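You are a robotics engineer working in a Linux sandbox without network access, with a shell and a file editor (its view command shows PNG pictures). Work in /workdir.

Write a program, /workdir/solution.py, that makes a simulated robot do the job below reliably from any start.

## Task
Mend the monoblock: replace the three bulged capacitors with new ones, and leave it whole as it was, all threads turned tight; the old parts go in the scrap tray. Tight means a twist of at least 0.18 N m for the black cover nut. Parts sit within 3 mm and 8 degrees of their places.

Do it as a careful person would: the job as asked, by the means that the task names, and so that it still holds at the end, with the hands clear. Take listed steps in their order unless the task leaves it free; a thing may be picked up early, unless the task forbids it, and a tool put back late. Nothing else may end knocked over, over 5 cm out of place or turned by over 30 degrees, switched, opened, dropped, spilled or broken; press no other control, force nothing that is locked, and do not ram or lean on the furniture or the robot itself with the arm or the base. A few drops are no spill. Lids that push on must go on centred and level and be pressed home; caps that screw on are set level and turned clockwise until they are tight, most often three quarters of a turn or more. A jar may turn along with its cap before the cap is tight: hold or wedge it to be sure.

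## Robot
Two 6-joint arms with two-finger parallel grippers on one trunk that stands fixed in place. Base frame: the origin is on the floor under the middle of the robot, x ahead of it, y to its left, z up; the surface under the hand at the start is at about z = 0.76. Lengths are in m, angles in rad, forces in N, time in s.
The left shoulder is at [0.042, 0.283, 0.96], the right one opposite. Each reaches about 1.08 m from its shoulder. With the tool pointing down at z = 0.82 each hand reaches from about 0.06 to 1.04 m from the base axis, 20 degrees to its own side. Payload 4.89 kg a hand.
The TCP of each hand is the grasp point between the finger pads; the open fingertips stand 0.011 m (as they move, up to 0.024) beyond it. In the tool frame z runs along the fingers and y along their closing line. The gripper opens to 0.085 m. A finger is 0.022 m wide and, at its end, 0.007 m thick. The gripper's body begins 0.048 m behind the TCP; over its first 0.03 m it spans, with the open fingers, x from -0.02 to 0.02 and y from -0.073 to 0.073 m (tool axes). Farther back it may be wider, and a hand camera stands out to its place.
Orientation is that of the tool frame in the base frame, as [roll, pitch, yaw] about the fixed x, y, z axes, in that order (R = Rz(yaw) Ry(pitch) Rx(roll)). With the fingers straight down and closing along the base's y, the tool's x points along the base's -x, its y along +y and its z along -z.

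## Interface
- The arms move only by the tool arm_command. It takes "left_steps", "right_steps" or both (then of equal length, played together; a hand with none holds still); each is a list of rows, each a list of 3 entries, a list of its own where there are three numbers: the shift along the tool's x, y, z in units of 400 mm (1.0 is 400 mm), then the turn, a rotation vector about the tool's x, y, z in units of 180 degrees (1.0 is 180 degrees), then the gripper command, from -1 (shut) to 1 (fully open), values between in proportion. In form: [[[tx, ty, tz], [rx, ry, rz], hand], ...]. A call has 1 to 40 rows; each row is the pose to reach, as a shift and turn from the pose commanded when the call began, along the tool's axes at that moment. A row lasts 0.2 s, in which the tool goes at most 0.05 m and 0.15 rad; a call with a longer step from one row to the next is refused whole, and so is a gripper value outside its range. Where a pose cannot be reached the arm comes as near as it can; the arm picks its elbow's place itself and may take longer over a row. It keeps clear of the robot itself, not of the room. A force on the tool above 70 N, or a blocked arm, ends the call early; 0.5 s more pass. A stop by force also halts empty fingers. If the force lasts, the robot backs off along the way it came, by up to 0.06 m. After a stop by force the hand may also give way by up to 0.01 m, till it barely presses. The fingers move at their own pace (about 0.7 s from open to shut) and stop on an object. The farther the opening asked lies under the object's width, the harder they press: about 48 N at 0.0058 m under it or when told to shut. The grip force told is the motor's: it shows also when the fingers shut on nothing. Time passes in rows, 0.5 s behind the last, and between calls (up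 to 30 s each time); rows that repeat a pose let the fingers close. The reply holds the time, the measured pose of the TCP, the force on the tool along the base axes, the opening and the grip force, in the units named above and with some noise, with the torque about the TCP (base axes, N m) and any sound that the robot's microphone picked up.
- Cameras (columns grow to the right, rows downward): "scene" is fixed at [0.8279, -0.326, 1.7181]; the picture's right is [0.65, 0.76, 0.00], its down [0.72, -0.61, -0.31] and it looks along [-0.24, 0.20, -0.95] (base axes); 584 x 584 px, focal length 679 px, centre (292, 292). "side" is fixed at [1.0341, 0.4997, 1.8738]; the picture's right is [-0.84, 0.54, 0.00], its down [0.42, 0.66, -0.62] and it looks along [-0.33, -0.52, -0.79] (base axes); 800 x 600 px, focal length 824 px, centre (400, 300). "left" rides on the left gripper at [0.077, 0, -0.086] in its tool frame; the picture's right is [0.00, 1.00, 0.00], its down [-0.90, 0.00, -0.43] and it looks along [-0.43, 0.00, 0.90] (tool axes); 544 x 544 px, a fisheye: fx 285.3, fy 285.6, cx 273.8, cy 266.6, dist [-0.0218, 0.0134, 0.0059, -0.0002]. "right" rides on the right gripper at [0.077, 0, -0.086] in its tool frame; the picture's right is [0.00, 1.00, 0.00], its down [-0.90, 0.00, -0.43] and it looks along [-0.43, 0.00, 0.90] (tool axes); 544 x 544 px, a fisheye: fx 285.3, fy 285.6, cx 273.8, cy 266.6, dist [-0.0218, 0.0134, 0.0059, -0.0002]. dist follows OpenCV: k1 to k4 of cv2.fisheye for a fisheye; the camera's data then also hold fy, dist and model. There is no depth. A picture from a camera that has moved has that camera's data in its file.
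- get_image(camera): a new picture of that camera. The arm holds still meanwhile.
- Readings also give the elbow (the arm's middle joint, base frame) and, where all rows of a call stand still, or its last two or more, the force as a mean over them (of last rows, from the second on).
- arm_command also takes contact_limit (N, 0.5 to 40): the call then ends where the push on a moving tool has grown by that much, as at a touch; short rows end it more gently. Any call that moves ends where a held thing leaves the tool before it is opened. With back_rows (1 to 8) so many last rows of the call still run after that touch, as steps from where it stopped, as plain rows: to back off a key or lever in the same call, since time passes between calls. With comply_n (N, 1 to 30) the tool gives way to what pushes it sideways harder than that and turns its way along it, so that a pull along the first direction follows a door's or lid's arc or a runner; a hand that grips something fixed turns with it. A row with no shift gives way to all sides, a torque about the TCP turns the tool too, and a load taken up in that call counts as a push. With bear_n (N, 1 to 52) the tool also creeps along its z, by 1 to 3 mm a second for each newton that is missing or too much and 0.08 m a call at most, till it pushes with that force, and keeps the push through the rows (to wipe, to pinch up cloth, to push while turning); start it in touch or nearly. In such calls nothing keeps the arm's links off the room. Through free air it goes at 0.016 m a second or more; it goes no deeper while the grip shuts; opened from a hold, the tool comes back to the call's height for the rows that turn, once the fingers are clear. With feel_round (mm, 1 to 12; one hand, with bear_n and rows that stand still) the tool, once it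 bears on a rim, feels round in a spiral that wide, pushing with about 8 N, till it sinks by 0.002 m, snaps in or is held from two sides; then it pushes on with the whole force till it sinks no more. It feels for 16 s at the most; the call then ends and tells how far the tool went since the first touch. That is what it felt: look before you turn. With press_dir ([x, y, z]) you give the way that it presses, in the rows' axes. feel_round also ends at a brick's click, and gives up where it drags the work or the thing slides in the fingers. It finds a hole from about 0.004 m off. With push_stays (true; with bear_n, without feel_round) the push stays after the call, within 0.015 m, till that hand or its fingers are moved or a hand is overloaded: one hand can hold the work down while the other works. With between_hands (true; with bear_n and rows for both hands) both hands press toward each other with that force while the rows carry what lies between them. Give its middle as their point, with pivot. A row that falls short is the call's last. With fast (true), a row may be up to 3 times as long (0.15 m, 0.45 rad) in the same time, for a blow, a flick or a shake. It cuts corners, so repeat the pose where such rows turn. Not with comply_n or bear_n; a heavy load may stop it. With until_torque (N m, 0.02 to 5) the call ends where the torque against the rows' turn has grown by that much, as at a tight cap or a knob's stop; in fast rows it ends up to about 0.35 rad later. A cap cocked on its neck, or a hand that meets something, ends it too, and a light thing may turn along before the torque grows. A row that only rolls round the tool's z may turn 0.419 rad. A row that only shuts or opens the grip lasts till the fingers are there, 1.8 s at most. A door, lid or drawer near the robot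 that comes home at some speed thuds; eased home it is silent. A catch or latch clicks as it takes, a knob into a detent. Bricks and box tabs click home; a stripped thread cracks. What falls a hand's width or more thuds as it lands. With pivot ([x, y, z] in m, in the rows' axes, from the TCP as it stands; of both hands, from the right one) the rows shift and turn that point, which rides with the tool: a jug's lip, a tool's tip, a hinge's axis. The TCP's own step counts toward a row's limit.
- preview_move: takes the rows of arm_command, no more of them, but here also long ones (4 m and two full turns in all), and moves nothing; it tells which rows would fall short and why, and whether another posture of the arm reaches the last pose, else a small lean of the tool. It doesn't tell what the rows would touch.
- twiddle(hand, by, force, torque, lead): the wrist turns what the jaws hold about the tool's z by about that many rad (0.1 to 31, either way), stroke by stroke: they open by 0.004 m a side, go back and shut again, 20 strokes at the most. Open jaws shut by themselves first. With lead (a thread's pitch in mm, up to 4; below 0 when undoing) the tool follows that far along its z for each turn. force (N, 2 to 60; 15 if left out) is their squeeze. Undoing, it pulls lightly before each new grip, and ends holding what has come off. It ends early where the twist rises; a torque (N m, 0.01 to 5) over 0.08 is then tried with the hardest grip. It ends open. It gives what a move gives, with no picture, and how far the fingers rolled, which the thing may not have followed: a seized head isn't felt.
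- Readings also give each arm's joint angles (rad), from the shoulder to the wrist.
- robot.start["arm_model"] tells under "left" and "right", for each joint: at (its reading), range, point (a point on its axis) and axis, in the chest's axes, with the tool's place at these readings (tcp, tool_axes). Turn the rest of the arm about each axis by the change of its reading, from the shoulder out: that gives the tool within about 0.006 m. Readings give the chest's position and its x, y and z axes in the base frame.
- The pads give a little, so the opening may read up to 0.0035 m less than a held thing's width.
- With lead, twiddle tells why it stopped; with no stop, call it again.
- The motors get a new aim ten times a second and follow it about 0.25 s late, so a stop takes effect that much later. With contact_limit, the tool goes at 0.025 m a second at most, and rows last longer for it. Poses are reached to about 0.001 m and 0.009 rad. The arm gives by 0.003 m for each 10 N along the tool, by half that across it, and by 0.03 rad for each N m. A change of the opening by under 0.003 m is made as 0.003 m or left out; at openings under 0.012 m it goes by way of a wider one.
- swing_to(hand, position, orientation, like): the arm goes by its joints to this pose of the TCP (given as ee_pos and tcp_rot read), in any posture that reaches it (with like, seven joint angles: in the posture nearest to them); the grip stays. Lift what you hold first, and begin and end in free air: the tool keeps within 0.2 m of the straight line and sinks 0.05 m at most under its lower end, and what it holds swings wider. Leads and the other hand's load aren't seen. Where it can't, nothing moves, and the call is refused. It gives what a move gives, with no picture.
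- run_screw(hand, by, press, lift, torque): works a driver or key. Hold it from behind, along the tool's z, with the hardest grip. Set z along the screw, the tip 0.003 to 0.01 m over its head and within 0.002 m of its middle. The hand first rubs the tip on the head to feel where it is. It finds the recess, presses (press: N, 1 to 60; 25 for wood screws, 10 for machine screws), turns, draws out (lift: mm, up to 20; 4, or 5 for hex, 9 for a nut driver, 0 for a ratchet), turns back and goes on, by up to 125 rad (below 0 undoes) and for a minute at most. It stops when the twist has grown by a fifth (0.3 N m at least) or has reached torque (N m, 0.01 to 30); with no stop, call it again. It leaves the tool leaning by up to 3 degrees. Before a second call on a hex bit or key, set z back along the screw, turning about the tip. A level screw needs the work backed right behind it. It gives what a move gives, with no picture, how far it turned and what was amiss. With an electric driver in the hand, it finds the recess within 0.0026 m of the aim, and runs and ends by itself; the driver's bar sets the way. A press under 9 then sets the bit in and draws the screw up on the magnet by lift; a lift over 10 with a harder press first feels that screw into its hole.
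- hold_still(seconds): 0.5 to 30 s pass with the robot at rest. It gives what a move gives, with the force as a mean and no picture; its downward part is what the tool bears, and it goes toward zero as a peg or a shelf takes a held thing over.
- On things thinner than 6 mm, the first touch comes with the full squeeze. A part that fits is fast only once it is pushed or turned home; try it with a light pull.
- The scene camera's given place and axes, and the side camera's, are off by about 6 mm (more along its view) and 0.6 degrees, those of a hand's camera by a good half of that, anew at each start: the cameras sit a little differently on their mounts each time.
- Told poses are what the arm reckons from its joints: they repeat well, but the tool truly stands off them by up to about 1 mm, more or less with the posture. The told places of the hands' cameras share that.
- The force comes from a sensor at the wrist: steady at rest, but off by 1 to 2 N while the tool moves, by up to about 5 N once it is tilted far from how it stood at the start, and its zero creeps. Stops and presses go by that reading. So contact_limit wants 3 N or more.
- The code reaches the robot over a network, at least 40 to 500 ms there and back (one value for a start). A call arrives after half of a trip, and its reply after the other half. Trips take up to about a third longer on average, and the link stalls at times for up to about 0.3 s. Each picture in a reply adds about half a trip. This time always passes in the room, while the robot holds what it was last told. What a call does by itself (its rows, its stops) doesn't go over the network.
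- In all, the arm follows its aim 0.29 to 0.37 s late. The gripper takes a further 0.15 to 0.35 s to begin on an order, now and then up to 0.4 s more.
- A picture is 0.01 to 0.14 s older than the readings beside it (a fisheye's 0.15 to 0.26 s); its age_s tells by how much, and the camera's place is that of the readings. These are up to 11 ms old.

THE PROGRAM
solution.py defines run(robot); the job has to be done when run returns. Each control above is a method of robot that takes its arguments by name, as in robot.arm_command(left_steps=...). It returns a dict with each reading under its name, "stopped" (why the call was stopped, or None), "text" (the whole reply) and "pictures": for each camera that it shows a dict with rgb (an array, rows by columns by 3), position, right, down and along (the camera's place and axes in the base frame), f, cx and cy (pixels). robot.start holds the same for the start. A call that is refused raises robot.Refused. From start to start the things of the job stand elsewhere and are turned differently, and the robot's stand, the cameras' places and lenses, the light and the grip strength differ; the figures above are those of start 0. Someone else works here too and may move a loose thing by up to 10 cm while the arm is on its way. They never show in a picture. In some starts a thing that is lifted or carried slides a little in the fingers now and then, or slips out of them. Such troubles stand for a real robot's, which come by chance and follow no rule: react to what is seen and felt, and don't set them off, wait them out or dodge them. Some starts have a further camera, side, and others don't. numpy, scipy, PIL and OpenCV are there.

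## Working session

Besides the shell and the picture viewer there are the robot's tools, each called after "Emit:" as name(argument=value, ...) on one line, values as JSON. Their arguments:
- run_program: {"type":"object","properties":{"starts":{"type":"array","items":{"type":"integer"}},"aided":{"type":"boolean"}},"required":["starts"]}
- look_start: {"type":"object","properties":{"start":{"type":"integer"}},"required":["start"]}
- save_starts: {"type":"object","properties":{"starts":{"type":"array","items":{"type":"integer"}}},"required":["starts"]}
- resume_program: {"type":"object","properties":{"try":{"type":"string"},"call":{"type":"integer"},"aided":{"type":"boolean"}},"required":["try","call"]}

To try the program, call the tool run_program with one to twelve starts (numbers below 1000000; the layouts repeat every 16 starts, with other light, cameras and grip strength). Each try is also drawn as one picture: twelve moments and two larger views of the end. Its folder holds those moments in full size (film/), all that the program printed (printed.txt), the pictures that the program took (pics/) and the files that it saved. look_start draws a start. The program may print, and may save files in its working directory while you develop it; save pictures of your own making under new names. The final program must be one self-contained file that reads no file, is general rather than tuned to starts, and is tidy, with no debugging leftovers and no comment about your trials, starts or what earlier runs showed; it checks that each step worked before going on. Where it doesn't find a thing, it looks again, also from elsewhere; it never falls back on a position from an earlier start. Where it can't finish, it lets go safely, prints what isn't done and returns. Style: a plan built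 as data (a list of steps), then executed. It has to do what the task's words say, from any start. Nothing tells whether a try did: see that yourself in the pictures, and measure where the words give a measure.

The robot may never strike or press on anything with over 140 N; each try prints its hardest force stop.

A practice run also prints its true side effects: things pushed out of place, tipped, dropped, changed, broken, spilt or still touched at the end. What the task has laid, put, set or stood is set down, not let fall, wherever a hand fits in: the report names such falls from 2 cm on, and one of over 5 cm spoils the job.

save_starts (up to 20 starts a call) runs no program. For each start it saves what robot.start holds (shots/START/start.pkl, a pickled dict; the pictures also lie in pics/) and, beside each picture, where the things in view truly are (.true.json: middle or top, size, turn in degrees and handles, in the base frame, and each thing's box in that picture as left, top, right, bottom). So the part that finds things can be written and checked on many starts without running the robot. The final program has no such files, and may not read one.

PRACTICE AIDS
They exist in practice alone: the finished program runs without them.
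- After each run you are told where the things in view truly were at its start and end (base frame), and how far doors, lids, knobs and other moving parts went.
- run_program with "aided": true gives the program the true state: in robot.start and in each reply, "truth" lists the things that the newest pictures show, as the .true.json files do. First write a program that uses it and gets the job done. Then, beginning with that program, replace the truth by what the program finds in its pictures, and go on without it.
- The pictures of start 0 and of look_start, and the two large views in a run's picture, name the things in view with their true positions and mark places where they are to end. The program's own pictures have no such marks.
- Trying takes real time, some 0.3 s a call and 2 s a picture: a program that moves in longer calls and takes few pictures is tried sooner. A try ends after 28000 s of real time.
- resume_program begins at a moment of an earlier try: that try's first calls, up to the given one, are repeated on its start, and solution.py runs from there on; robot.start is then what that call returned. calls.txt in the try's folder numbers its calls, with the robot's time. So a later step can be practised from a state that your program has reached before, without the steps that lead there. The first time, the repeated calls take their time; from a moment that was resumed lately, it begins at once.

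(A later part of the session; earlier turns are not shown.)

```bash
            raise Trouble("the fingers have lost the cover nut")
        return free

    def grip_nut(self, nut, sense):
        """Takes hold of a nut on its stud, at the start of a stroke in that sense."""
        hand, tilt, half = self.nut_work(nut)
        views = self.find_monoblock(hand, carry(nut.seat, UP * 0.014), 0.04)
        frame, match = fit(views, nut.looks, nut.frame, (0.003, 0.003, 0.004, 0, 0, 0))
        if match < GOOD_MATCH:
            nut.mounted = False
            raise Trouble("a cover nut is not on its stud")
        nut.frame = frame
        grasp = inverse(frame) @ self.nut_pose(hand, nut, frame, tilt, -sense * half)
        self.hover(hand, nut, grasp, nut.width + 0.011)
        self.take_hold(hand, nut, grasp)
        return hand, half

    def unscrew(self, nut):
        if nut.mounted:
            hand, half = self.grip_nut(nut, 1)
            for _ in range(int(80 / (2 * half))):
                if self.wind(hand, nut, 2 * half):
                    raise Trouble("a cover nut does not turn")
                if not hand.holds_fast():
                    self.lift(hand, nut, 0.012)
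                    return self.put_aside(hand)
                self.regrip(hand, nut, -2 * half)
            raise Trouble("a cover nut does not come off")
        self.locate(self.nearest(nut.middle()), nut)
        if outline_distance(self.chassis.solids()[0], nut.middle()) < 0.02:
            self.fetch(hand := self.nut_work(nut)[0], nut)
            self.put_aside(hand)

    def start_thread(self, nut):
        """Sets a nut level on its stud and turns it till the thread has taken. Keeps hold of it."""
        hand, tilt, half = self.nut_work(nut)
        self.find_monoblock(hand, carry(nut.seat, UP * nut.clear_height), 0.045)
        self.fetch(hand, nut, tilts=(tilt,))
        for attempt in range(5):
            top = self.chassis.frame @ nut.seat @ pose(UP * nut.clear_height)
            yaw = yaw_of(self.nut_pose(hand, nut, top, tilt, half) @ hand.hold)
            top = flat_pose(*top[:3, 3] + vec(self.dice.normal(0, 0.0004 * attempt, 2), 0), yaw)
            if self.sight(self.cover, self.bring(hand, top, 0.025)) is None:
                self.find_monoblock(hand, carry(nut.seat, UP * nut.clear_height), 0.06)
                continue
            if abs(self.lower(hand, top)) < 0.004:
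                self.wind(hand, nut, -2 * half)
                if hand.holds_fast():
                    hand.held, nut.mounted, nut.frame = None, True, flat_pose(*(hand.now @ hand.hold)[:3, 3])
                    self.regrip(hand, nut, 2 * half)
                    return hand, half
            hand.shift(UP * 0.015)
        raise Trouble("a cover nut does not take its thread")

    def tighten(self, hand, nut, free):
        """Turns on little by little, reading the twist at rest. Tells whether the nut has stood a good one."""
        twists = [0.0]
        for _ in range(26):
            self.wind(hand, nut, -0.06 if twists[-1] < 0.7 * TIGHT else -0.035, rest=2)
            twists.append(hand.twist - free)
            if np.mean(twists[-2:]) > TIGHT:
                return True
        return np.convolve(twists, np.ones(3) / 3).max() > 0.85 * TIGHT

    def screw_on(self, nut):
        hand, half = self.grip_nut(nut, -1) if nut.mounted else self.start_thread(nut)
        start = yaw_of(hand.aim)

        def back():
            return self.regrip(hand, nut, (start - yaw_of(hand.aim) + 0.2) % (2 * np.pi) - 0.2)

        for _ in range(int(70 / (2 * half))):
            if self.wind(hand, nut, -2 * half, until_torque=0.12) and self.tighten(hand, nut, back()):
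                hand.grip(nut.width + 0.011)
                hand.slide(backed(hand.aim, 0.025), 0.014)
                if nut.frame[2, 3] - (self.chassis.frame @ nut.seat)[2, 3] > 0.003:
                    raise Trouble("a cover nut binds above the cover")
                return
            back()
        raise Trouble("a cover nut does not get tight")

    # ---- bulged capacitors

    def pull(self, hand, cap):
        """Pulls a capacitor out of its socket while the other hand holds the chassis down."""
        holder = self.other(hand)
        self.find_monoblock(hand, carry(cap.seat, -UP * Cap.HALF), 0.06)
        rests = self.chassis.rests(cap.seat[1, 3])
        rests = rests[self.room.leeway(holder, pose(UP * 0.004) @ rests, 0.0) > 0.0035]
        holding = [np.vstack([arm_balls(holder, shifted(rest, UP * z), 0.0) for z in (0, 0.02)]) for rest in rests[:250]]

        def braces(hand, grasp):
            pulling = np.vstack([arm_balls(hand, shifted(cap.frame @ grasp, UP * z), Cap.width + 0.01) for z in (0, 0.025)])
            return [rest for rest, balls in zip(rests, holding) if ball_gap(balls, pulling) > 0.01]

        grasps, costs = cap.top_grasps()
        costs += 0.4 * (cap.frame @ grasps)[:, 1, 0] * np.sign(holder.chain.base[1])
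        if not (way := self.choose([hand], cap, grasps, costs, braces)):
            raise Trouble("the two hands find no room at a bulged capacitor")
        self.hover(hand, cap, *way[1:])
        self.take_hold(hand, cap, way[1])
        holder.opening = 0.0
        self.go(holder, shifted(braces(*way[:2])[0], UP * 0.014), alone=False)
        holder.press(32)
        try:
            self.lift(hand, cap, 0.022, limit=40, step=0.002)
        finally:
            holder.slide(shifted(holder.now, UP * 0.014), 0.01)

    def discard(self, hand, contents):
        """Sets the held capacitor down in the tray, away from its contents, so that it topples across the tray."""
        spots = grid(np.linspace(-0.048, 0.048, 13), (0, -0.012, 0.012), [0.004])
        if hand.hold[2, 2] > 0.75:
            ways = [shifted(Cap.upright(yaw), UP * Cap.PINS) for yaw in (0, np.pi, QUARTER, -QUARTER)]
        else:
            ways = [Cap.lying(yaw, hand.hold) for yaw in (QUARTER, -QUARTER, 0, np.pi)]
        room = np.minimum(cdist(spots, contents).min(1, initial=1), 0.04)
        costs = (np.abs(spots[:, 1]) / 2 - room - np.abs(spots[:, 0]) / 10)[:, None] + (0, 0, 0.02, 0.02)
        if not self.set_down(hand, self.tray.frame @ spread(ways, spots), costs.ravel(), base=self.tray):
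            raise Trouble("there is no free place in the scrap tray")

    def scrap(self, cap):
        hand, number = self.fitter, self.bulged.index(cap) + 1
        for _ in range(3):
            contents = self.tray.contents(self.locate(hand, self.tray, rise=0.07))
            if not cap.mounted:
                if len(contents) > 110 * number:
                    cap.frame = None
                    return
                self.locate(hand, cap, outside=[self.tray])
                cap.mounted = np.linalg.norm(cap.middle() - (self.chassis.frame @ cap.seat)[:3, 3]) < 0.004
            if cap.mounted:
                self.pull(hand, cap)
            elif way := self.choose([hand], cap, *cap.grasps()) or self.choose([hand], cap, *cap.top_grasps()):
                self.pick(cap, *way)
            else:
                break
            self.discard(hand, contents)
        raise Trouble("a bulged capacitor is not in the scrap tray")

    # ---- new capacitors

    def examine(self):
        """Looks closely at the next new capacitor. Returns it, and whether it stands with its stripe showing."""
        if not self.loose or min(cap.tries for cap in self.loose) > 6:
            self.hunt()
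        if not self.loose:
            raise Trouble("no new capacitor is to be seen")
        cap = min(self.loose, key=lambda cap: (cap.tries > 3) + (not cap.standing) / 2 + apart(cap.frame, self.foams[0].frame))
        cap.tries += 4
        views = self.locate(self.nearest(cap.middle() + [0, -0.1 * np.sign(self.other(self.fitter).chain.base[1]), 0]), cap)
        cap.tries -= 3
        cap.read_ends(views, self.room)
        if outline_distance(self.board.solids()[0], cap.middle()) > -0.02:
            self.room.map(self.views + views, self.board, self.loose)
        marked = cap.read_stripe(views, cap.frame) if cap.standing else None
        cap.frame = cap.frame if marked is None else marked
        return cap, marked is not None

    def stand(self, hand):
        """Stands the held capacitor with its pins in a foam strip's slot; tells whether that could be done."""
        view = self.check_hold(hand)
        if (marked := hand.held.read_stripe([view], view.tool @ hand.hold)) is not None:
            hand.hold = inverse(view.tool) @ marked
        elif hand.hold[2, 2] < 0.9:
            return False
        for foam in self.foams:
            frames = foam.berths()
            costs = self.crowding(frames, np.zeros((1, 3)), 0.12) + 0.02 * np.abs(hand.chain.joints(frames @ inverse(hand.hold))[0][:, 5])
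            if self.set_down(hand, frames, costs, base=foam, clear=Cap.PINS):
                return True
        return False

    def lay_out(self, hand):
        """Lays the held capacitor on the board where the fitter can take it at a slant."""
        rim, slant = heading(np.arange(8) * np.pi / 4) * 0.03, cap_grasp(0.0, 0.91, 1, 0, 0)
        spots = self.room.free_spots(rim, [0.0], 0.004)
        costs = self.crowding(spots, rim, 0.03) + np.linalg.norm(spots[:, :3, 3] - self.foams[0].middle(), axis=1)
        frames = spread([Cap.lying(yaw, hand.hold) for yaw in np.arange(12) * np.pi / 6], spots[:, :3, 3])

        def handy(frame):
            return self.room.leeway(self.fitter, cap_frame(frame[:3, 3], frame[:3, 2]) @ slant, 0.04)[0] > 0.005

        if not self.set_down(hand, frames, np.repeat(costs, 12) + 0.02 * self.dice.random(len(frames)), handy):
            raise Trouble("there is no free place for a new capacitor")

    def move_on(self, cap):
        """Brings a new capacitor a step nearer to standing in the foam."""
        hands = [self.fitter, self.other(self.fitter)]

        def stands(hand, grasp):
            frames = np.concatenate([foam.berths() for foam in self.foams])
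            return any(True for _ in self.berths(hand, inverse(grasp), Cap.width + 0.016, frames, np.zeros(len(frames))))

        if way := self.choose(hands, cap, *cap.slanted_grasps(), stands):
            self.pick(cap, *way)
            if not self.stand(way[0]):
                self.lay_out(way[0])
        elif way := self.choose(hands, cap, *cap.grasps()):
            self.pick(cap, *way)
            self.lay_out(way[0])
        else:
            cap.tries += 3
            raise Trouble("a new capacitor lies where the hands cannot take it")

    def plug_in(self, hand, cap):
        """Feels the held capacitor's pins into their socket and pushes it home."""
        for force in (30, 30, 38, 45):
            seat = self.chassis.frame @ cap.seat
            if self.sight(self.chassis, self.bring(hand, seat, 0.024)) is None:
                self.find_monoblock(hand, cap.seat[:3, 3], 0.08)
                self.bring(hand, seat := self.chassis.frame @ cap.seat, 0.024)
            if self.lower(hand, seat, Cap.PINS) < Cap.PINS + 0.003:
                hand.feel_round(force, 3)
                if hand.heard("snap") or hand.load_above(seat) < 0.002 and hand.holds_fast():
                    self.release(hand, seat)
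                    cap.mounted = True
                    return
            hand.shift(UP * 0.015)
        raise Trouble("a new capacitor does not go into its socket")

    def fit_new(self, y):
        hand, top = self.fitter, (ROW, y, CIRCUIT + 2 * Cap.HALF)
        for _ in range(8):
            if cap := next((cap for cap in self.spares if cap.mounted and cap.seat[1, 3] == y), None):
                frame, match = cap.refit(self.find_monoblock(hand, top, 0.06), cap.frame)
                if match > GOOD_MATCH and np.linalg.norm(frame[:3, 3] - cap.middle()) < 0.0025:
                    return
                cap.mounted = False
                raise Trouble("a new capacitor does not sit home")
            cap, marked = self.examine()
            if marked:
                cap.seat = self.chassis.socket(self.find_monoblock(hand, top, 0.06), y)
                seat = self.chassis.frame @ cap.seat
                if way := self.choose([hand], cap, *cap.top_grasps(), lambda hand, grasp: self.room.leeway(
                        hand, seat @ grasp, Cap.width + 0.012, [cap])[0] > 0.002):
                    self.pick(cap, *way)
                    self.plug_in(hand, cap)
                    continue
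            self.move_on(cap)
        raise Trouble("no new capacitor could be brought to its socket")

    # ---- after trouble

    def let_go(self):
        """Brings both hands into free air, empty."""
        for hand in self.hands:
            if not hand.held and self.room.clearance([hand.now], hand.balls())[0] < 0.02:
                hand.relax()
                hand.grip(min(hand.width + 0.008, 0.085))
                hand.slide(hand.chain.within_reach(backed(hand.aim, 0.03)), 0.005, contact_limit=15)
        for hand in self.hands:
            if hand.held in self.bulged:
                self.discard(hand, self.tray.contents(self.locate(hand, self.tray, rise=0.07)))
            elif hand.held in self.spares:
                if not self.stand(hand):
                    self.lay_out(hand)
            elif hand.held:
                self.put_aside(hand)

    def set_down_anywhere(self):
        for hand in self.hands:
            if hand.held:
                hand.feel(-UP * 0.25)
                self.release(hand, hand.now @ hand.hold)

    def withdraw(self):
        for hand in self.hands:
            self.park(hand)
E
cat > h_run.py <<'E'


def plan(job):
    """The job as a list of steps: what each does, and the call that does it."""
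    return [
        ("find the monoblock", job.glance),
        ("look the bench over", job.survey),
        *[("unscrew a cover nut", job.unscrew, nut) for nut in job.nuts],
        ("lift off the cover", job.take_off, job.cover),
        ("lift off the hold-down bar", job.take_off, job.bar),
        *[("pull a bulged capacitor and scrap it", job.scrap, cap) for cap in job.bulged],
        *[("fit a new capacitor", job.fit_new, y) for y in SOCKETS],
        ("put the hold-down bar back", job.put_back, job.bar),
        ("put the cover back", job.put_back, job.cover),
        *[("screw a cover nut tight", job.screw_on, nut) for nut in job.nuts[::-1]],
        ("take the hands clear", job.withdraw),
    ]


def attempt(name, action, *things):
    """Tells whether the action worked, and prints why if it did not."""
    try:
        action(*things)
        return True
    except Trouble as trouble:
        print(f"{name}: {trouble}")
        return False


def carry_out(job, name, action, *things):
    """Tries a step a few times, letting go in between. Tells whether it worked."""
    for _ in range(6):
        if attempt(name, action, *things):
            return True
        if not any(attempt("let go", job.let_go) for _ in range(3)):
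            attempt("let go", job.set_down_anywhere)
    return False


def run(robot):
    job = Job(robot)
    steps = plan(job)
    while steps and carry_out(job, *steps[0]):
        steps.pop(0)
    if steps:
        attempt("take the hands clear", job.withdraw)
        print("Not done:", "; ".join(name for name, *_ in steps))
    else:
        print("The monoblock is mended.")
E
python3 - <<'E'
def sub(f,a,b,n=1):
    s=open(f).read(); assert s.count(a)>=1,(f,a); open(f,'w').write(s.replace(a,b) if n==0 else s.replace(a,b,n))
sub('dbg.py',"traced(Worker, 'locate', 'choose', 'lower', 'unmoved')\ntraced(Job, 'holds_fast', 'nut_work', 'brace')",
"traced(Worker, 'locate', 'choose', 'lower', 'sight', 'set_down')\ntraced(Job, 'nut_work', 'examine', 'stand', 'tighten')\ntraced(Hand, 'holds_fast')\ntraced(Cap, 'read_stripe')\ntraced(Chassis, 'socket')\ntraced(Tray, 'contents')")
sub('dbg.py',"else 'arr'","else 'arr%d' % len(x)")
sub('dbg.py',"show(r), ('cpu %.1f' % (time.process_time() - t0)) if n in ('choose', 'brace') else '')","show(r) if n != 'locate' else '', ('cpu %.1f' % (time.process_time() - t0)) if n == 'choose' else 'm%.2f' % LAST[0] if n == 'sight' else '')")
sub('dbg.py',"""def _ch2(self, hand, view):
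    old = hand.hold.copy(); r = _ch(self, hand, view)""","""def _ch2(self, hand):
    old = hand.hold.copy(); r = _ch(self, hand)""")
sub('dbg.py',"""    log('== step', STEP[0], name, 'call', COUNT[0])""","""    log('== step', STEP[0], name, 'call', COUNT[0], 'wall %d' % (time.time() - T0))""")
sub('dbg.py',"COUNT = [0]\n","COUNT = [0]\nT0 = time.time()\n")
sub('dbg.py',"""extra = [l[:150] for l""","""extra = [l[:170] for l""")
E
cd ..; ./mk.sh; python3 -m pyflakes solution.py 2>/dev/null | head
```

```text
(no output)
```

```bash
cd /workdir && cat mk.sh && wc -l dev/*.py && cat dev/a_core.py dev/b_hand.py
```

```text
#!/bin/bash
# mk.sh [final | extra python line]
cd /workdir/dev; P="a_core.py b_hand.py c_see.py d_space.py e_things.py f_skills.py g_job.py h_run.py"
if [ "$1" = final ]; then cat $P > ../solution.py; else cat $P dbg.py > ../solution.py; echo "$1" >> ../solution.py; fi
python3 -m py_compile ../solution.py
   184 dev/a_core.py
   218 dev/b_hand.py
   208 dev/c_see.py
   180 dev/d_space.py
   106 dev/dbg.py
   323 dev/e_things.py
   202 dev/f_skills.py
   497 dev/g_job.py
    49 dev/h_run.py
    62 dev/lib0.py
    21 dev/x1.py
    49 dev/x2.py
    15 dev/x3.py
    24 dev/x4.py
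  2138 total
import cv2
import numpy as np
from scipy import ndimage
from scipy.optimize import least_squares
from scipy.spatial.distance import cdist
from scipy.spatial.transform import Rotation

UP = np.array([0.0, 0.0, 1.0])
QUARTER = np.pi / 2
BOARD_HEIGHT = 0.012
HOVER = 0.04
GOOD_MATCH = 0.3


class Trouble(Exception):
    """A step did not work out."""


# ---------------------------------------------------------------- geometry

def vec(*parts):
    return np.hstack(parts).astype(float)


def unit(v):
    return v / (np.linalg.norm(v, axis=-1, keepdims=True) + 1e-12)


def wrap(angle, period=2 * np.pi):
    return (angle + period / 2) % period - period / 2


def heading(angle):
    return np.stack([np.cos(angle), np.sin(angle), np.zeros_like(angle)], -1)


def bearing(v):
    return np.arctan2(v[..., 1], v[..., 0])


def spin(rotvec):
    return Rotation.from_rotvec(rotvec).as_matrix()


def pose(place=(0, 0, 0), axes=np.eye(3)):
    t = np.eye(4)
    t[:3, :3], t[:3, 3] = axes, place
    return t


def flat_pose(x, y, z, yaw=0.0):
    return pose((x, y, z), spin(UP * yaw))


def yaw_of(t):
    return float(bearing(t[:3, 0]))


def shifted(t, by):
    return pose(t[:3, 3] + by, t[:3, :3])


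def backed(t, by):
    """A tool pose drawn back along the fingers; t may be a stack of poses."""
    return t @ pose((0, 0, -by))


def swivelled(t, centre, angle):
    """A pose turned about the upright line through a centre."""
    return pose(centre, spin(UP * angle)) @ pose(-np.asarray(centre)) @ t


def apart(a, b):
    return float(np.linalg.norm(a[:2, 3] - b[:2, 3]))


def carry(t, points):
    """Points of a frame in the frame around it; t may be a stack of poses."""
    points = np.asarray(points, float)
    if t.ndim == 2:
        return points @ t[:3, :3].T + t[:3, 3]
    return points @ np.swapaxes(t[..., :3, :3], -1, -2) + t[..., None, :3, 3]


def inverse(t):
    return pose(-t[:3, :3].T @ t[:3, 3], t[:3, :3].T)


def turn_between(a, b):
    return Rotation.from_matrix(b[:3, :3] @ a[:3, :3].T).as_rotvec()


def fingers_down(yaw=0.0, tilt=0.0, cant=0.0):
    """Tool axes. At yaw 0 the camera is on the robot's side; a tilt above 0 leans the wrist away from the
    camera's side, about the closing line; cant leans the closing line itself."""
    return spin(UP * yaw) @ np.diag([-1.0, 1.0, -1.0]) @ spin([cant, 0, 0]) @ spin([0, tilt, 0])


def grid(*axes):
    return np.stack(np.meshgrid(*axes, indexing="ij"), -1).reshape(-1, len(axes)).astype(float)


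def spread(frames, places):
    """Each of the frames shifted to each of the places."""
    frames = np.tile(frames, (len(places), 1, 1, 1))
    frames[..., :3, 3] += places[:, None]
    return frames.reshape(-1, 4, 4)


def straight(a, b, step=0.045, turn_step=0.14):
    """Poses along the straight way from a to b, without a."""
    shift, turn = b[:3, 3] - a[:3, 3], turn_between(a, b)
    n = int(max(1, np.ceil(np.linalg.norm(shift) / step - 1e-6), np.ceil(np.linalg.norm(turn) / turn_step - 1e-6)))
    return [pose(a[:3, 3] + shift * k / n, spin(turn * k / n) @ a[:3, :3]) for k in range(1, n + 1)]


class Chain:
    """Closed-form kinematics of one arm, with the lengths taken from the robot's own model."""

    def __init__(self, start, side):
        model = start["arm_model"][side]
        point, axis = np.array(model["point"]), np.array(model["axis"])
        across = axis[1]
        self.sign = float(np.sign(axis[0, 2]))
        self.base = point[0] + start["chest position"]
        self.upper = np.linalg.norm(np.cross(point[3] - point[1], across))
        self.fore = np.linalg.norm(np.cross(point[4] - point[3], across))
        self.aside = (point[6] - point[0]) @ across
        self.wrist = abs((point[6] - point[5]) @ axis[5])
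        self.hand = (model["tcp"] - point[5]) @ np.array(model["tool_axes"])[2]
        self.limits = np.delete(np.array(model["range"]), 2, 0)

    def joints(self, t):
        """Joint angles for tool poses (..., 4, 4), and the reach to spare in m (below 0: not reached)."""
        t = np.asarray(t)
        x, z = t[..., :3, 0], t[..., :3, 2]
        centre = t[..., :3, 3] - self.hand * z - self.base
        far = np.maximum(np.hypot(centre[..., 0], centre[..., 1]), 0.2)
        azimuth = bearing(centre) - np.arcsin(self.aside / far)
        out, across = heading(azimuth), heading(azimuth + QUARTER)
        bend = np.arcsin(np.clip(-self.sign * (z * across).sum(-1), -1, 1))
        pitch = np.arctan2(-(z * out).sum(-1), -z[..., 2])
        r = np.sqrt(far ** 2 - self.aside ** 2) - self.wrist * np.cos(pitch)
        h = centre[..., 2] + self.wrist * np.sin(pitch)
        span = np.hypot(r, h)
        elbow = np.arccos(np.clip((span ** 2 - self.upper ** 2 - self.fore ** 2) / (2 * self.upper * self.fore), -1, 1))
        lift = np.arctan2(r, h) - np.arctan2(self.fore * np.sin(elbow), self.upper + self.fore * np.cos(elbow))
        x0 = UP * np.sin(pitch)[..., None] - out * np.cos(pitch)[..., None]
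        roll = np.arctan2((x * np.cross(z, x0)).sum(-1), (x * x0).sum(-1))
        q = np.stack([self.sign * azimuth, lift, elbow, lift + elbow - pitch, bend + QUARTER, self.sign * roll], -1)
        inside = ((q > self.limits[:, 0] + 0.03) & (q < self.limits[:, 1] - 0.03)).all(-1) & (np.abs(bend) < 1.25)
        spare = self.upper + self.fore - span
        return q, np.where(inside, spare, np.minimum(spare, -0.01))

    def links(self, q):
        """The tool's axes, and the places of the elbow, two wrist joints and wrist centre, for joint angles."""
        turn, lift, elbow, wrist, bend, roll = np.moveaxis(q, -1, 0)[..., None]
        out, across = heading(self.sign * turn[..., 0]), heading(self.sign * turn[..., 0] + QUARTER)
        pitch = lift + elbow - wrist
        middle = self.base + self.upper * (out * np.sin(lift) + UP * np.cos(lift))
        first = middle + self.fore * (out * np.sin(lift + elbow) + UP * np.cos(lift + elbow))
        second = first + self.aside * across
        x0 = UP * np.sin(pitch) - out * np.cos(pitch)
        z = self.sign * across * np.cos(bend) - (UP * np.cos(pitch) + out * np.sin(pitch)) * np.sin(bend)
        x = x0 * np.cos(roll) + np.cross(z, x0) * np.sin(self.sign * roll)
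        return np.stack([x, np.cross(z, x), z], -1), np.stack([middle, first, second, second - self.wrist * x0], -2)

    def within_reach(self, t, spare=0.005):
        """The pose, drawn toward the shoulder as far as it takes."""
        for _ in range(3):
            lack = spare - self.joints(t)[1]
            if lack > 0:
                t = shifted(t, unit((self.base - t[:3, 3] + self.hand * t[:3, 2]) * [1, 1, 0]) * lack)
        return t

    def swing(self, a, b, step=0.045):
        """Poses from a to b, without a: the TCP goes straight, the wrist joints turn evenly."""
        qa, qb = self.joints(a)[0], self.joints(b)[0]
        fine = self.links(qa + (qb - qa) * np.linspace(0, 1, 17)[:, None])[0]
        turn = Rotation.from_matrix(fine[1:] @ fine[:-1].transpose(0, 2, 1)).magnitude().max() * 16
        n = int(np.ceil(max(np.linalg.norm(b[:3, 3] - a[:3, 3]) / step, turn / 0.135)))
        share = np.arange(1, n)[:, None] / max(n, 1)
        places = a[:3, 3] + (b[:3, 3] - a[:3, 3]) * share
        return [pose(p, r) for p, r in zip(places, self.links(qa + (qb - qa) * share)[0])] + [b]


# ---------------------------------------------------------------- cameras

class View:
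    """One picture with the camera that took it."""

    def __init__(self, picture, mount=np.eye(4)):
        self.rgb = np.asarray(picture["rgb"], np.float32)
        axes = np.stack([picture["right"], picture["down"], picture["along"]], 1)
        self.told = pose(picture["position"], Rotation.from_matrix(axes).as_matrix())
        self.frame = self.told @ mount
        self.focal = vec(picture["f"], picture.get("fy", picture["f"]))
        self.centre = vec(picture["cx"], picture["cy"])
        self.fisheye = picture.get("model") == "fisheye"
        self.dist = vec(picture.get("dist", []), np.zeros(5))[:5]
        rows, columns = np.indices(self.rgb.shape[:2])
        lens = np.hypot(columns - self.centre[0], rows - self.centre[1]) < 1.05 * self.focal[0]
        self.usable = (lens | (not self.fisheye)).astype(np.uint8)
        self.layers, self.tool = {}, None

    @property
    def eye(self):
        return self.frame[:3, 3]

    def pixels(self, points):
        p = (np.asarray(points) - self.eye) @ self.frame[:3, :3]
        k = self.dist
        if self.fisheye:
            r = np.hypot(p[..., 0], p[..., 1]) + 1e-12
            angle = np.arctan2(r, p[..., 2])
            a2 = np.minimum(angle * angle, 2.0)
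            flat = p[..., :2] * (angle * (1 + a2 * (k[0] + a2 * (k[1] + a2 * (k[2] + a2 * k[3])))) / r)[..., None]
        else:
            flat = p[..., :2] / np.maximum(p[..., 2:], 1e-6)
            r2 = np.minimum((flat * flat).sum(-1), 1.0)
            flat = flat * (1 + r2 * (k[0] + r2 * (k[1] + r2 * k[4])))[..., None]
        return self.centre + self.focal * flat

    def hide(self, tool, balls):
        """Marks the pixels that these balls of a tool cover as not usable."""
        centres = carry(tool, balls[:, :3])
        depth = (centres - self.eye) @ self.frame[:3, 2]
        sizes = self.focal[0] * (1.25 * balls[:, 3] + 0.001) / np.linalg.norm(centres - self.eye, axis=1)
        for (u, v), size in zip(self.pixels(centres[depth > 0.02]), sizes[depth > 0.02]):
            cv2.circle(self.usable, (int(u), int(v)), int(size + 1), 0, -1)

    def hide_load(self, balls):
        """Marks all that lies behind a held thing as not usable."""
        points = carry(self.tool, (balls[:, None, :3] + 2 * balls[:, None, 3:] * grid(*[(-0.6, 0.6)] * 3)).reshape(-1, 3))
        cv2.fillConvexPoly(self.usable, cv2.convexHull(self.pixels(points).astype(np.int32)), 0)

    def sample(self, image, points, outside=0):
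        """Values of an image of this view at points in the room."""
        uv = self.pixels(points).astype(np.float32)
        flat = uv.reshape(-1, 2)
        rows = np.concatenate([flat, np.zeros((512 - len(flat) % 512, 2), np.float32)]).reshape(-1, 512, 2)
        values = cv2.remap(image, rows, None, cv2.INTER_LINEAR, borderValue=(outside,) * 4)
        return values.reshape(-1, *image.shape[2:])[:len(flat)].reshape(uv.shape[:-1] + image.shape[2:])


# ---------------------------------------------------------------- arms

class Link:
    """The line to the robot; keeps the newest readings."""

    def __init__(self, robot):
        self.robot, self.last = robot, robot.start

    def call(self, name, **arguments):
        try:
            reply = getattr(self.robot, name)(**arguments)
        except self.robot.Refused as refusal:
            raise Trouble(f"the robot refused {name}: {refusal}") from refusal
        if "t" in reply:
            self.last = reply
        return reply


class Hand:
    """One arm with its gripper and camera."""

    def __init__(self, link, side):
        self.link, self.side = link, side
        self.chain = Chain(link.robot.start, side)
        self.aim = self.now
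        self.opening = min(self.width, 0.085)
        self.mount = np.eye(4)
        self.camera = inverse(self.now) @ View(link.robot.start["pictures"][side]).told
        self.held, self.hold, self.held_width = None, np.eye(4), 0.0
        self.unladen = self.push

    def reading(self, name):
        return np.array(self.link.last[f"{self.side}_{name}"], float)

    @property
    def now(self):
        return pose(self.reading("ee_pos"), Rotation.from_euler("xyz", self.reading("tcp_rot")).as_matrix())

    @property
    def width(self):
        return float(self.reading("grip_width"))

    @property
    def push(self):
        """The upward force on the tool."""
        return float(self.reading("force")[2])

    @property
    def twist(self):
        return float(self.reading("ft_torque")[2])

    def facing(self, point):
        """The yaw at which the camera is between the shoulder and a point."""
        return float(bearing(point - self.chain.base))

    def load_balls(self):
        if not self.held:
            return np.zeros((0, 4))
        balls = self.held.balls()
        return np.c_[carry(self.hold, balls[:, :3]), balls[:, 3]]

    def load_above(self, frame):
        return (self.now @ self.hold)[2, 3] - frame[2, 3]

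    def balls(self):
        """Balls in the tool frame that wrap the gripper and what it holds."""
        return np.vstack([tool_balls(max(self.width, self.opening)), self.load_balls()])

    def heard(self, sound):
        return any(sound in line for line in self.link.last["text"].splitlines() if "heard" in line)

    def play(self, poses, **options):
        """Runs through the poses. Returns why it stopped early, or None."""
        grip = float(np.clip(self.opening / 0.085 * 2 - 1, -1, 1))
        for first in range(0, len(poses), 40):
            part, back = poses[first:first + 40], inverse(self.aim)
            steps = [back @ t for t in part]
            rows = [[(s[:3, 3] / 0.4).tolist(), (Rotation.from_matrix(s[:3, :3]).as_rotvec() / np.pi).tolist(), grip]
                    for s in steps]
            reply = self.link.call("arm_command", **{f"{self.side}_steps": rows}, **options)
            stopped = reply["stopped"] or ("out of reach" if "out of reach" in reply["text"] else None)
            self.aim = part[-1]
            if stopped or "bear_n" in options:
                same_axes = np.allclose(steps[-1][:3, :3], np.eye(3), atol=1e-6) and "measured one" not in reply["text"]
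                self.aim = pose(self.now[:3, 3], (self.aim if same_axes else self.now)[:3, :3])
            if self.held and self.width < self.held_width - 0.004 and self.opening < self.held_width:
                lost, self.held = self.held, None
                lost.drop(self.now @ self.hold)
                raise Trouble(f"the {lost.name} slipped out of the fingers")
            if stopped:
                return stopped
        return None

    def slide(self, target, step=0.04, rest=0, **options):
        return self.play(straight(self.aim, target, step) + [target] * rest, **options)

    def shift(self, by, step=0.04, rest=0, **options):
        return self.slide(shifted(self.aim, by), step, rest, **options)

    def feel(self, by, step=0.002, limit=4.0):
        """Shifts slowly till it touches something; tells whether it did."""
        return self.shift(by, step, contact_limit=limit) is not None

    def feel_round(self, force, radius):
        """Feels round for the way down, and pushes."""
        self.play([self.aim] * 3, bear_n=force, feel_round=radius, press_dir=(-self.aim[2, :3]).tolist())

    def settle(self, target, point=(0, 0, 0), within=0.0003):
        """In free air: brings a point of the tool to where it is at the target pose."""
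        for _ in range(3):
            if np.linalg.norm(turn_between(self.now, self.aim)) > 0.014:
                self.aim = self.now
            elif np.linalg.norm(miss := carry(target, point) - carry(self.now, point)) < within:
                return
            else:
                self.aim = shifted(target, -miss)
            self.slide(target, rest=1)

    def relax(self):
        """Takes the strain off the arm."""
        self.slide(pose(self.now[:3, 3], self.aim[:3, :3]))

    def press(self, force):
        """Feels its way down and bears on what it meets."""
        self.unladen = self.push
        if not self.feel(-UP * 0.022):
            raise Trouble("the fingers found nothing to bear on")
        for _ in range(5):
            if (lack := force - (self.push - self.unladen)) < 4:
                return
            self.shift(-UP * lack / 3500, 0.003, rest=1)
        raise Trouble("what the fingers bear on gives way")

    def holds_fast(self):
        """A light pull at what the fingers grip."""
        self.relax()
        start = self.aim
        self.shift(UP * 0.0025, rest=2)
        if self.push > self.unladen - 2.2:
            return False
        self.slide(start)
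        return True

    def grip(self, opening):
        self.opening = opening
        self.play([self.aim])

    def pinch(self, width):
        """Grips hard; tells whether something of that width is between the fingers."""
        self.grip(width - 0.007 if width > 0.015 else 0.0)
        return abs(self.width - width + 0.0005) < 0.0028

    def look(self):
        view = View(self.link.call("get_image", camera=self.side)["pictures"][self.side], self.mount)
        view.tool = view.told @ inverse(self.camera)
        view.hide(view.tool, tool_balls(self.width))
        return view
```

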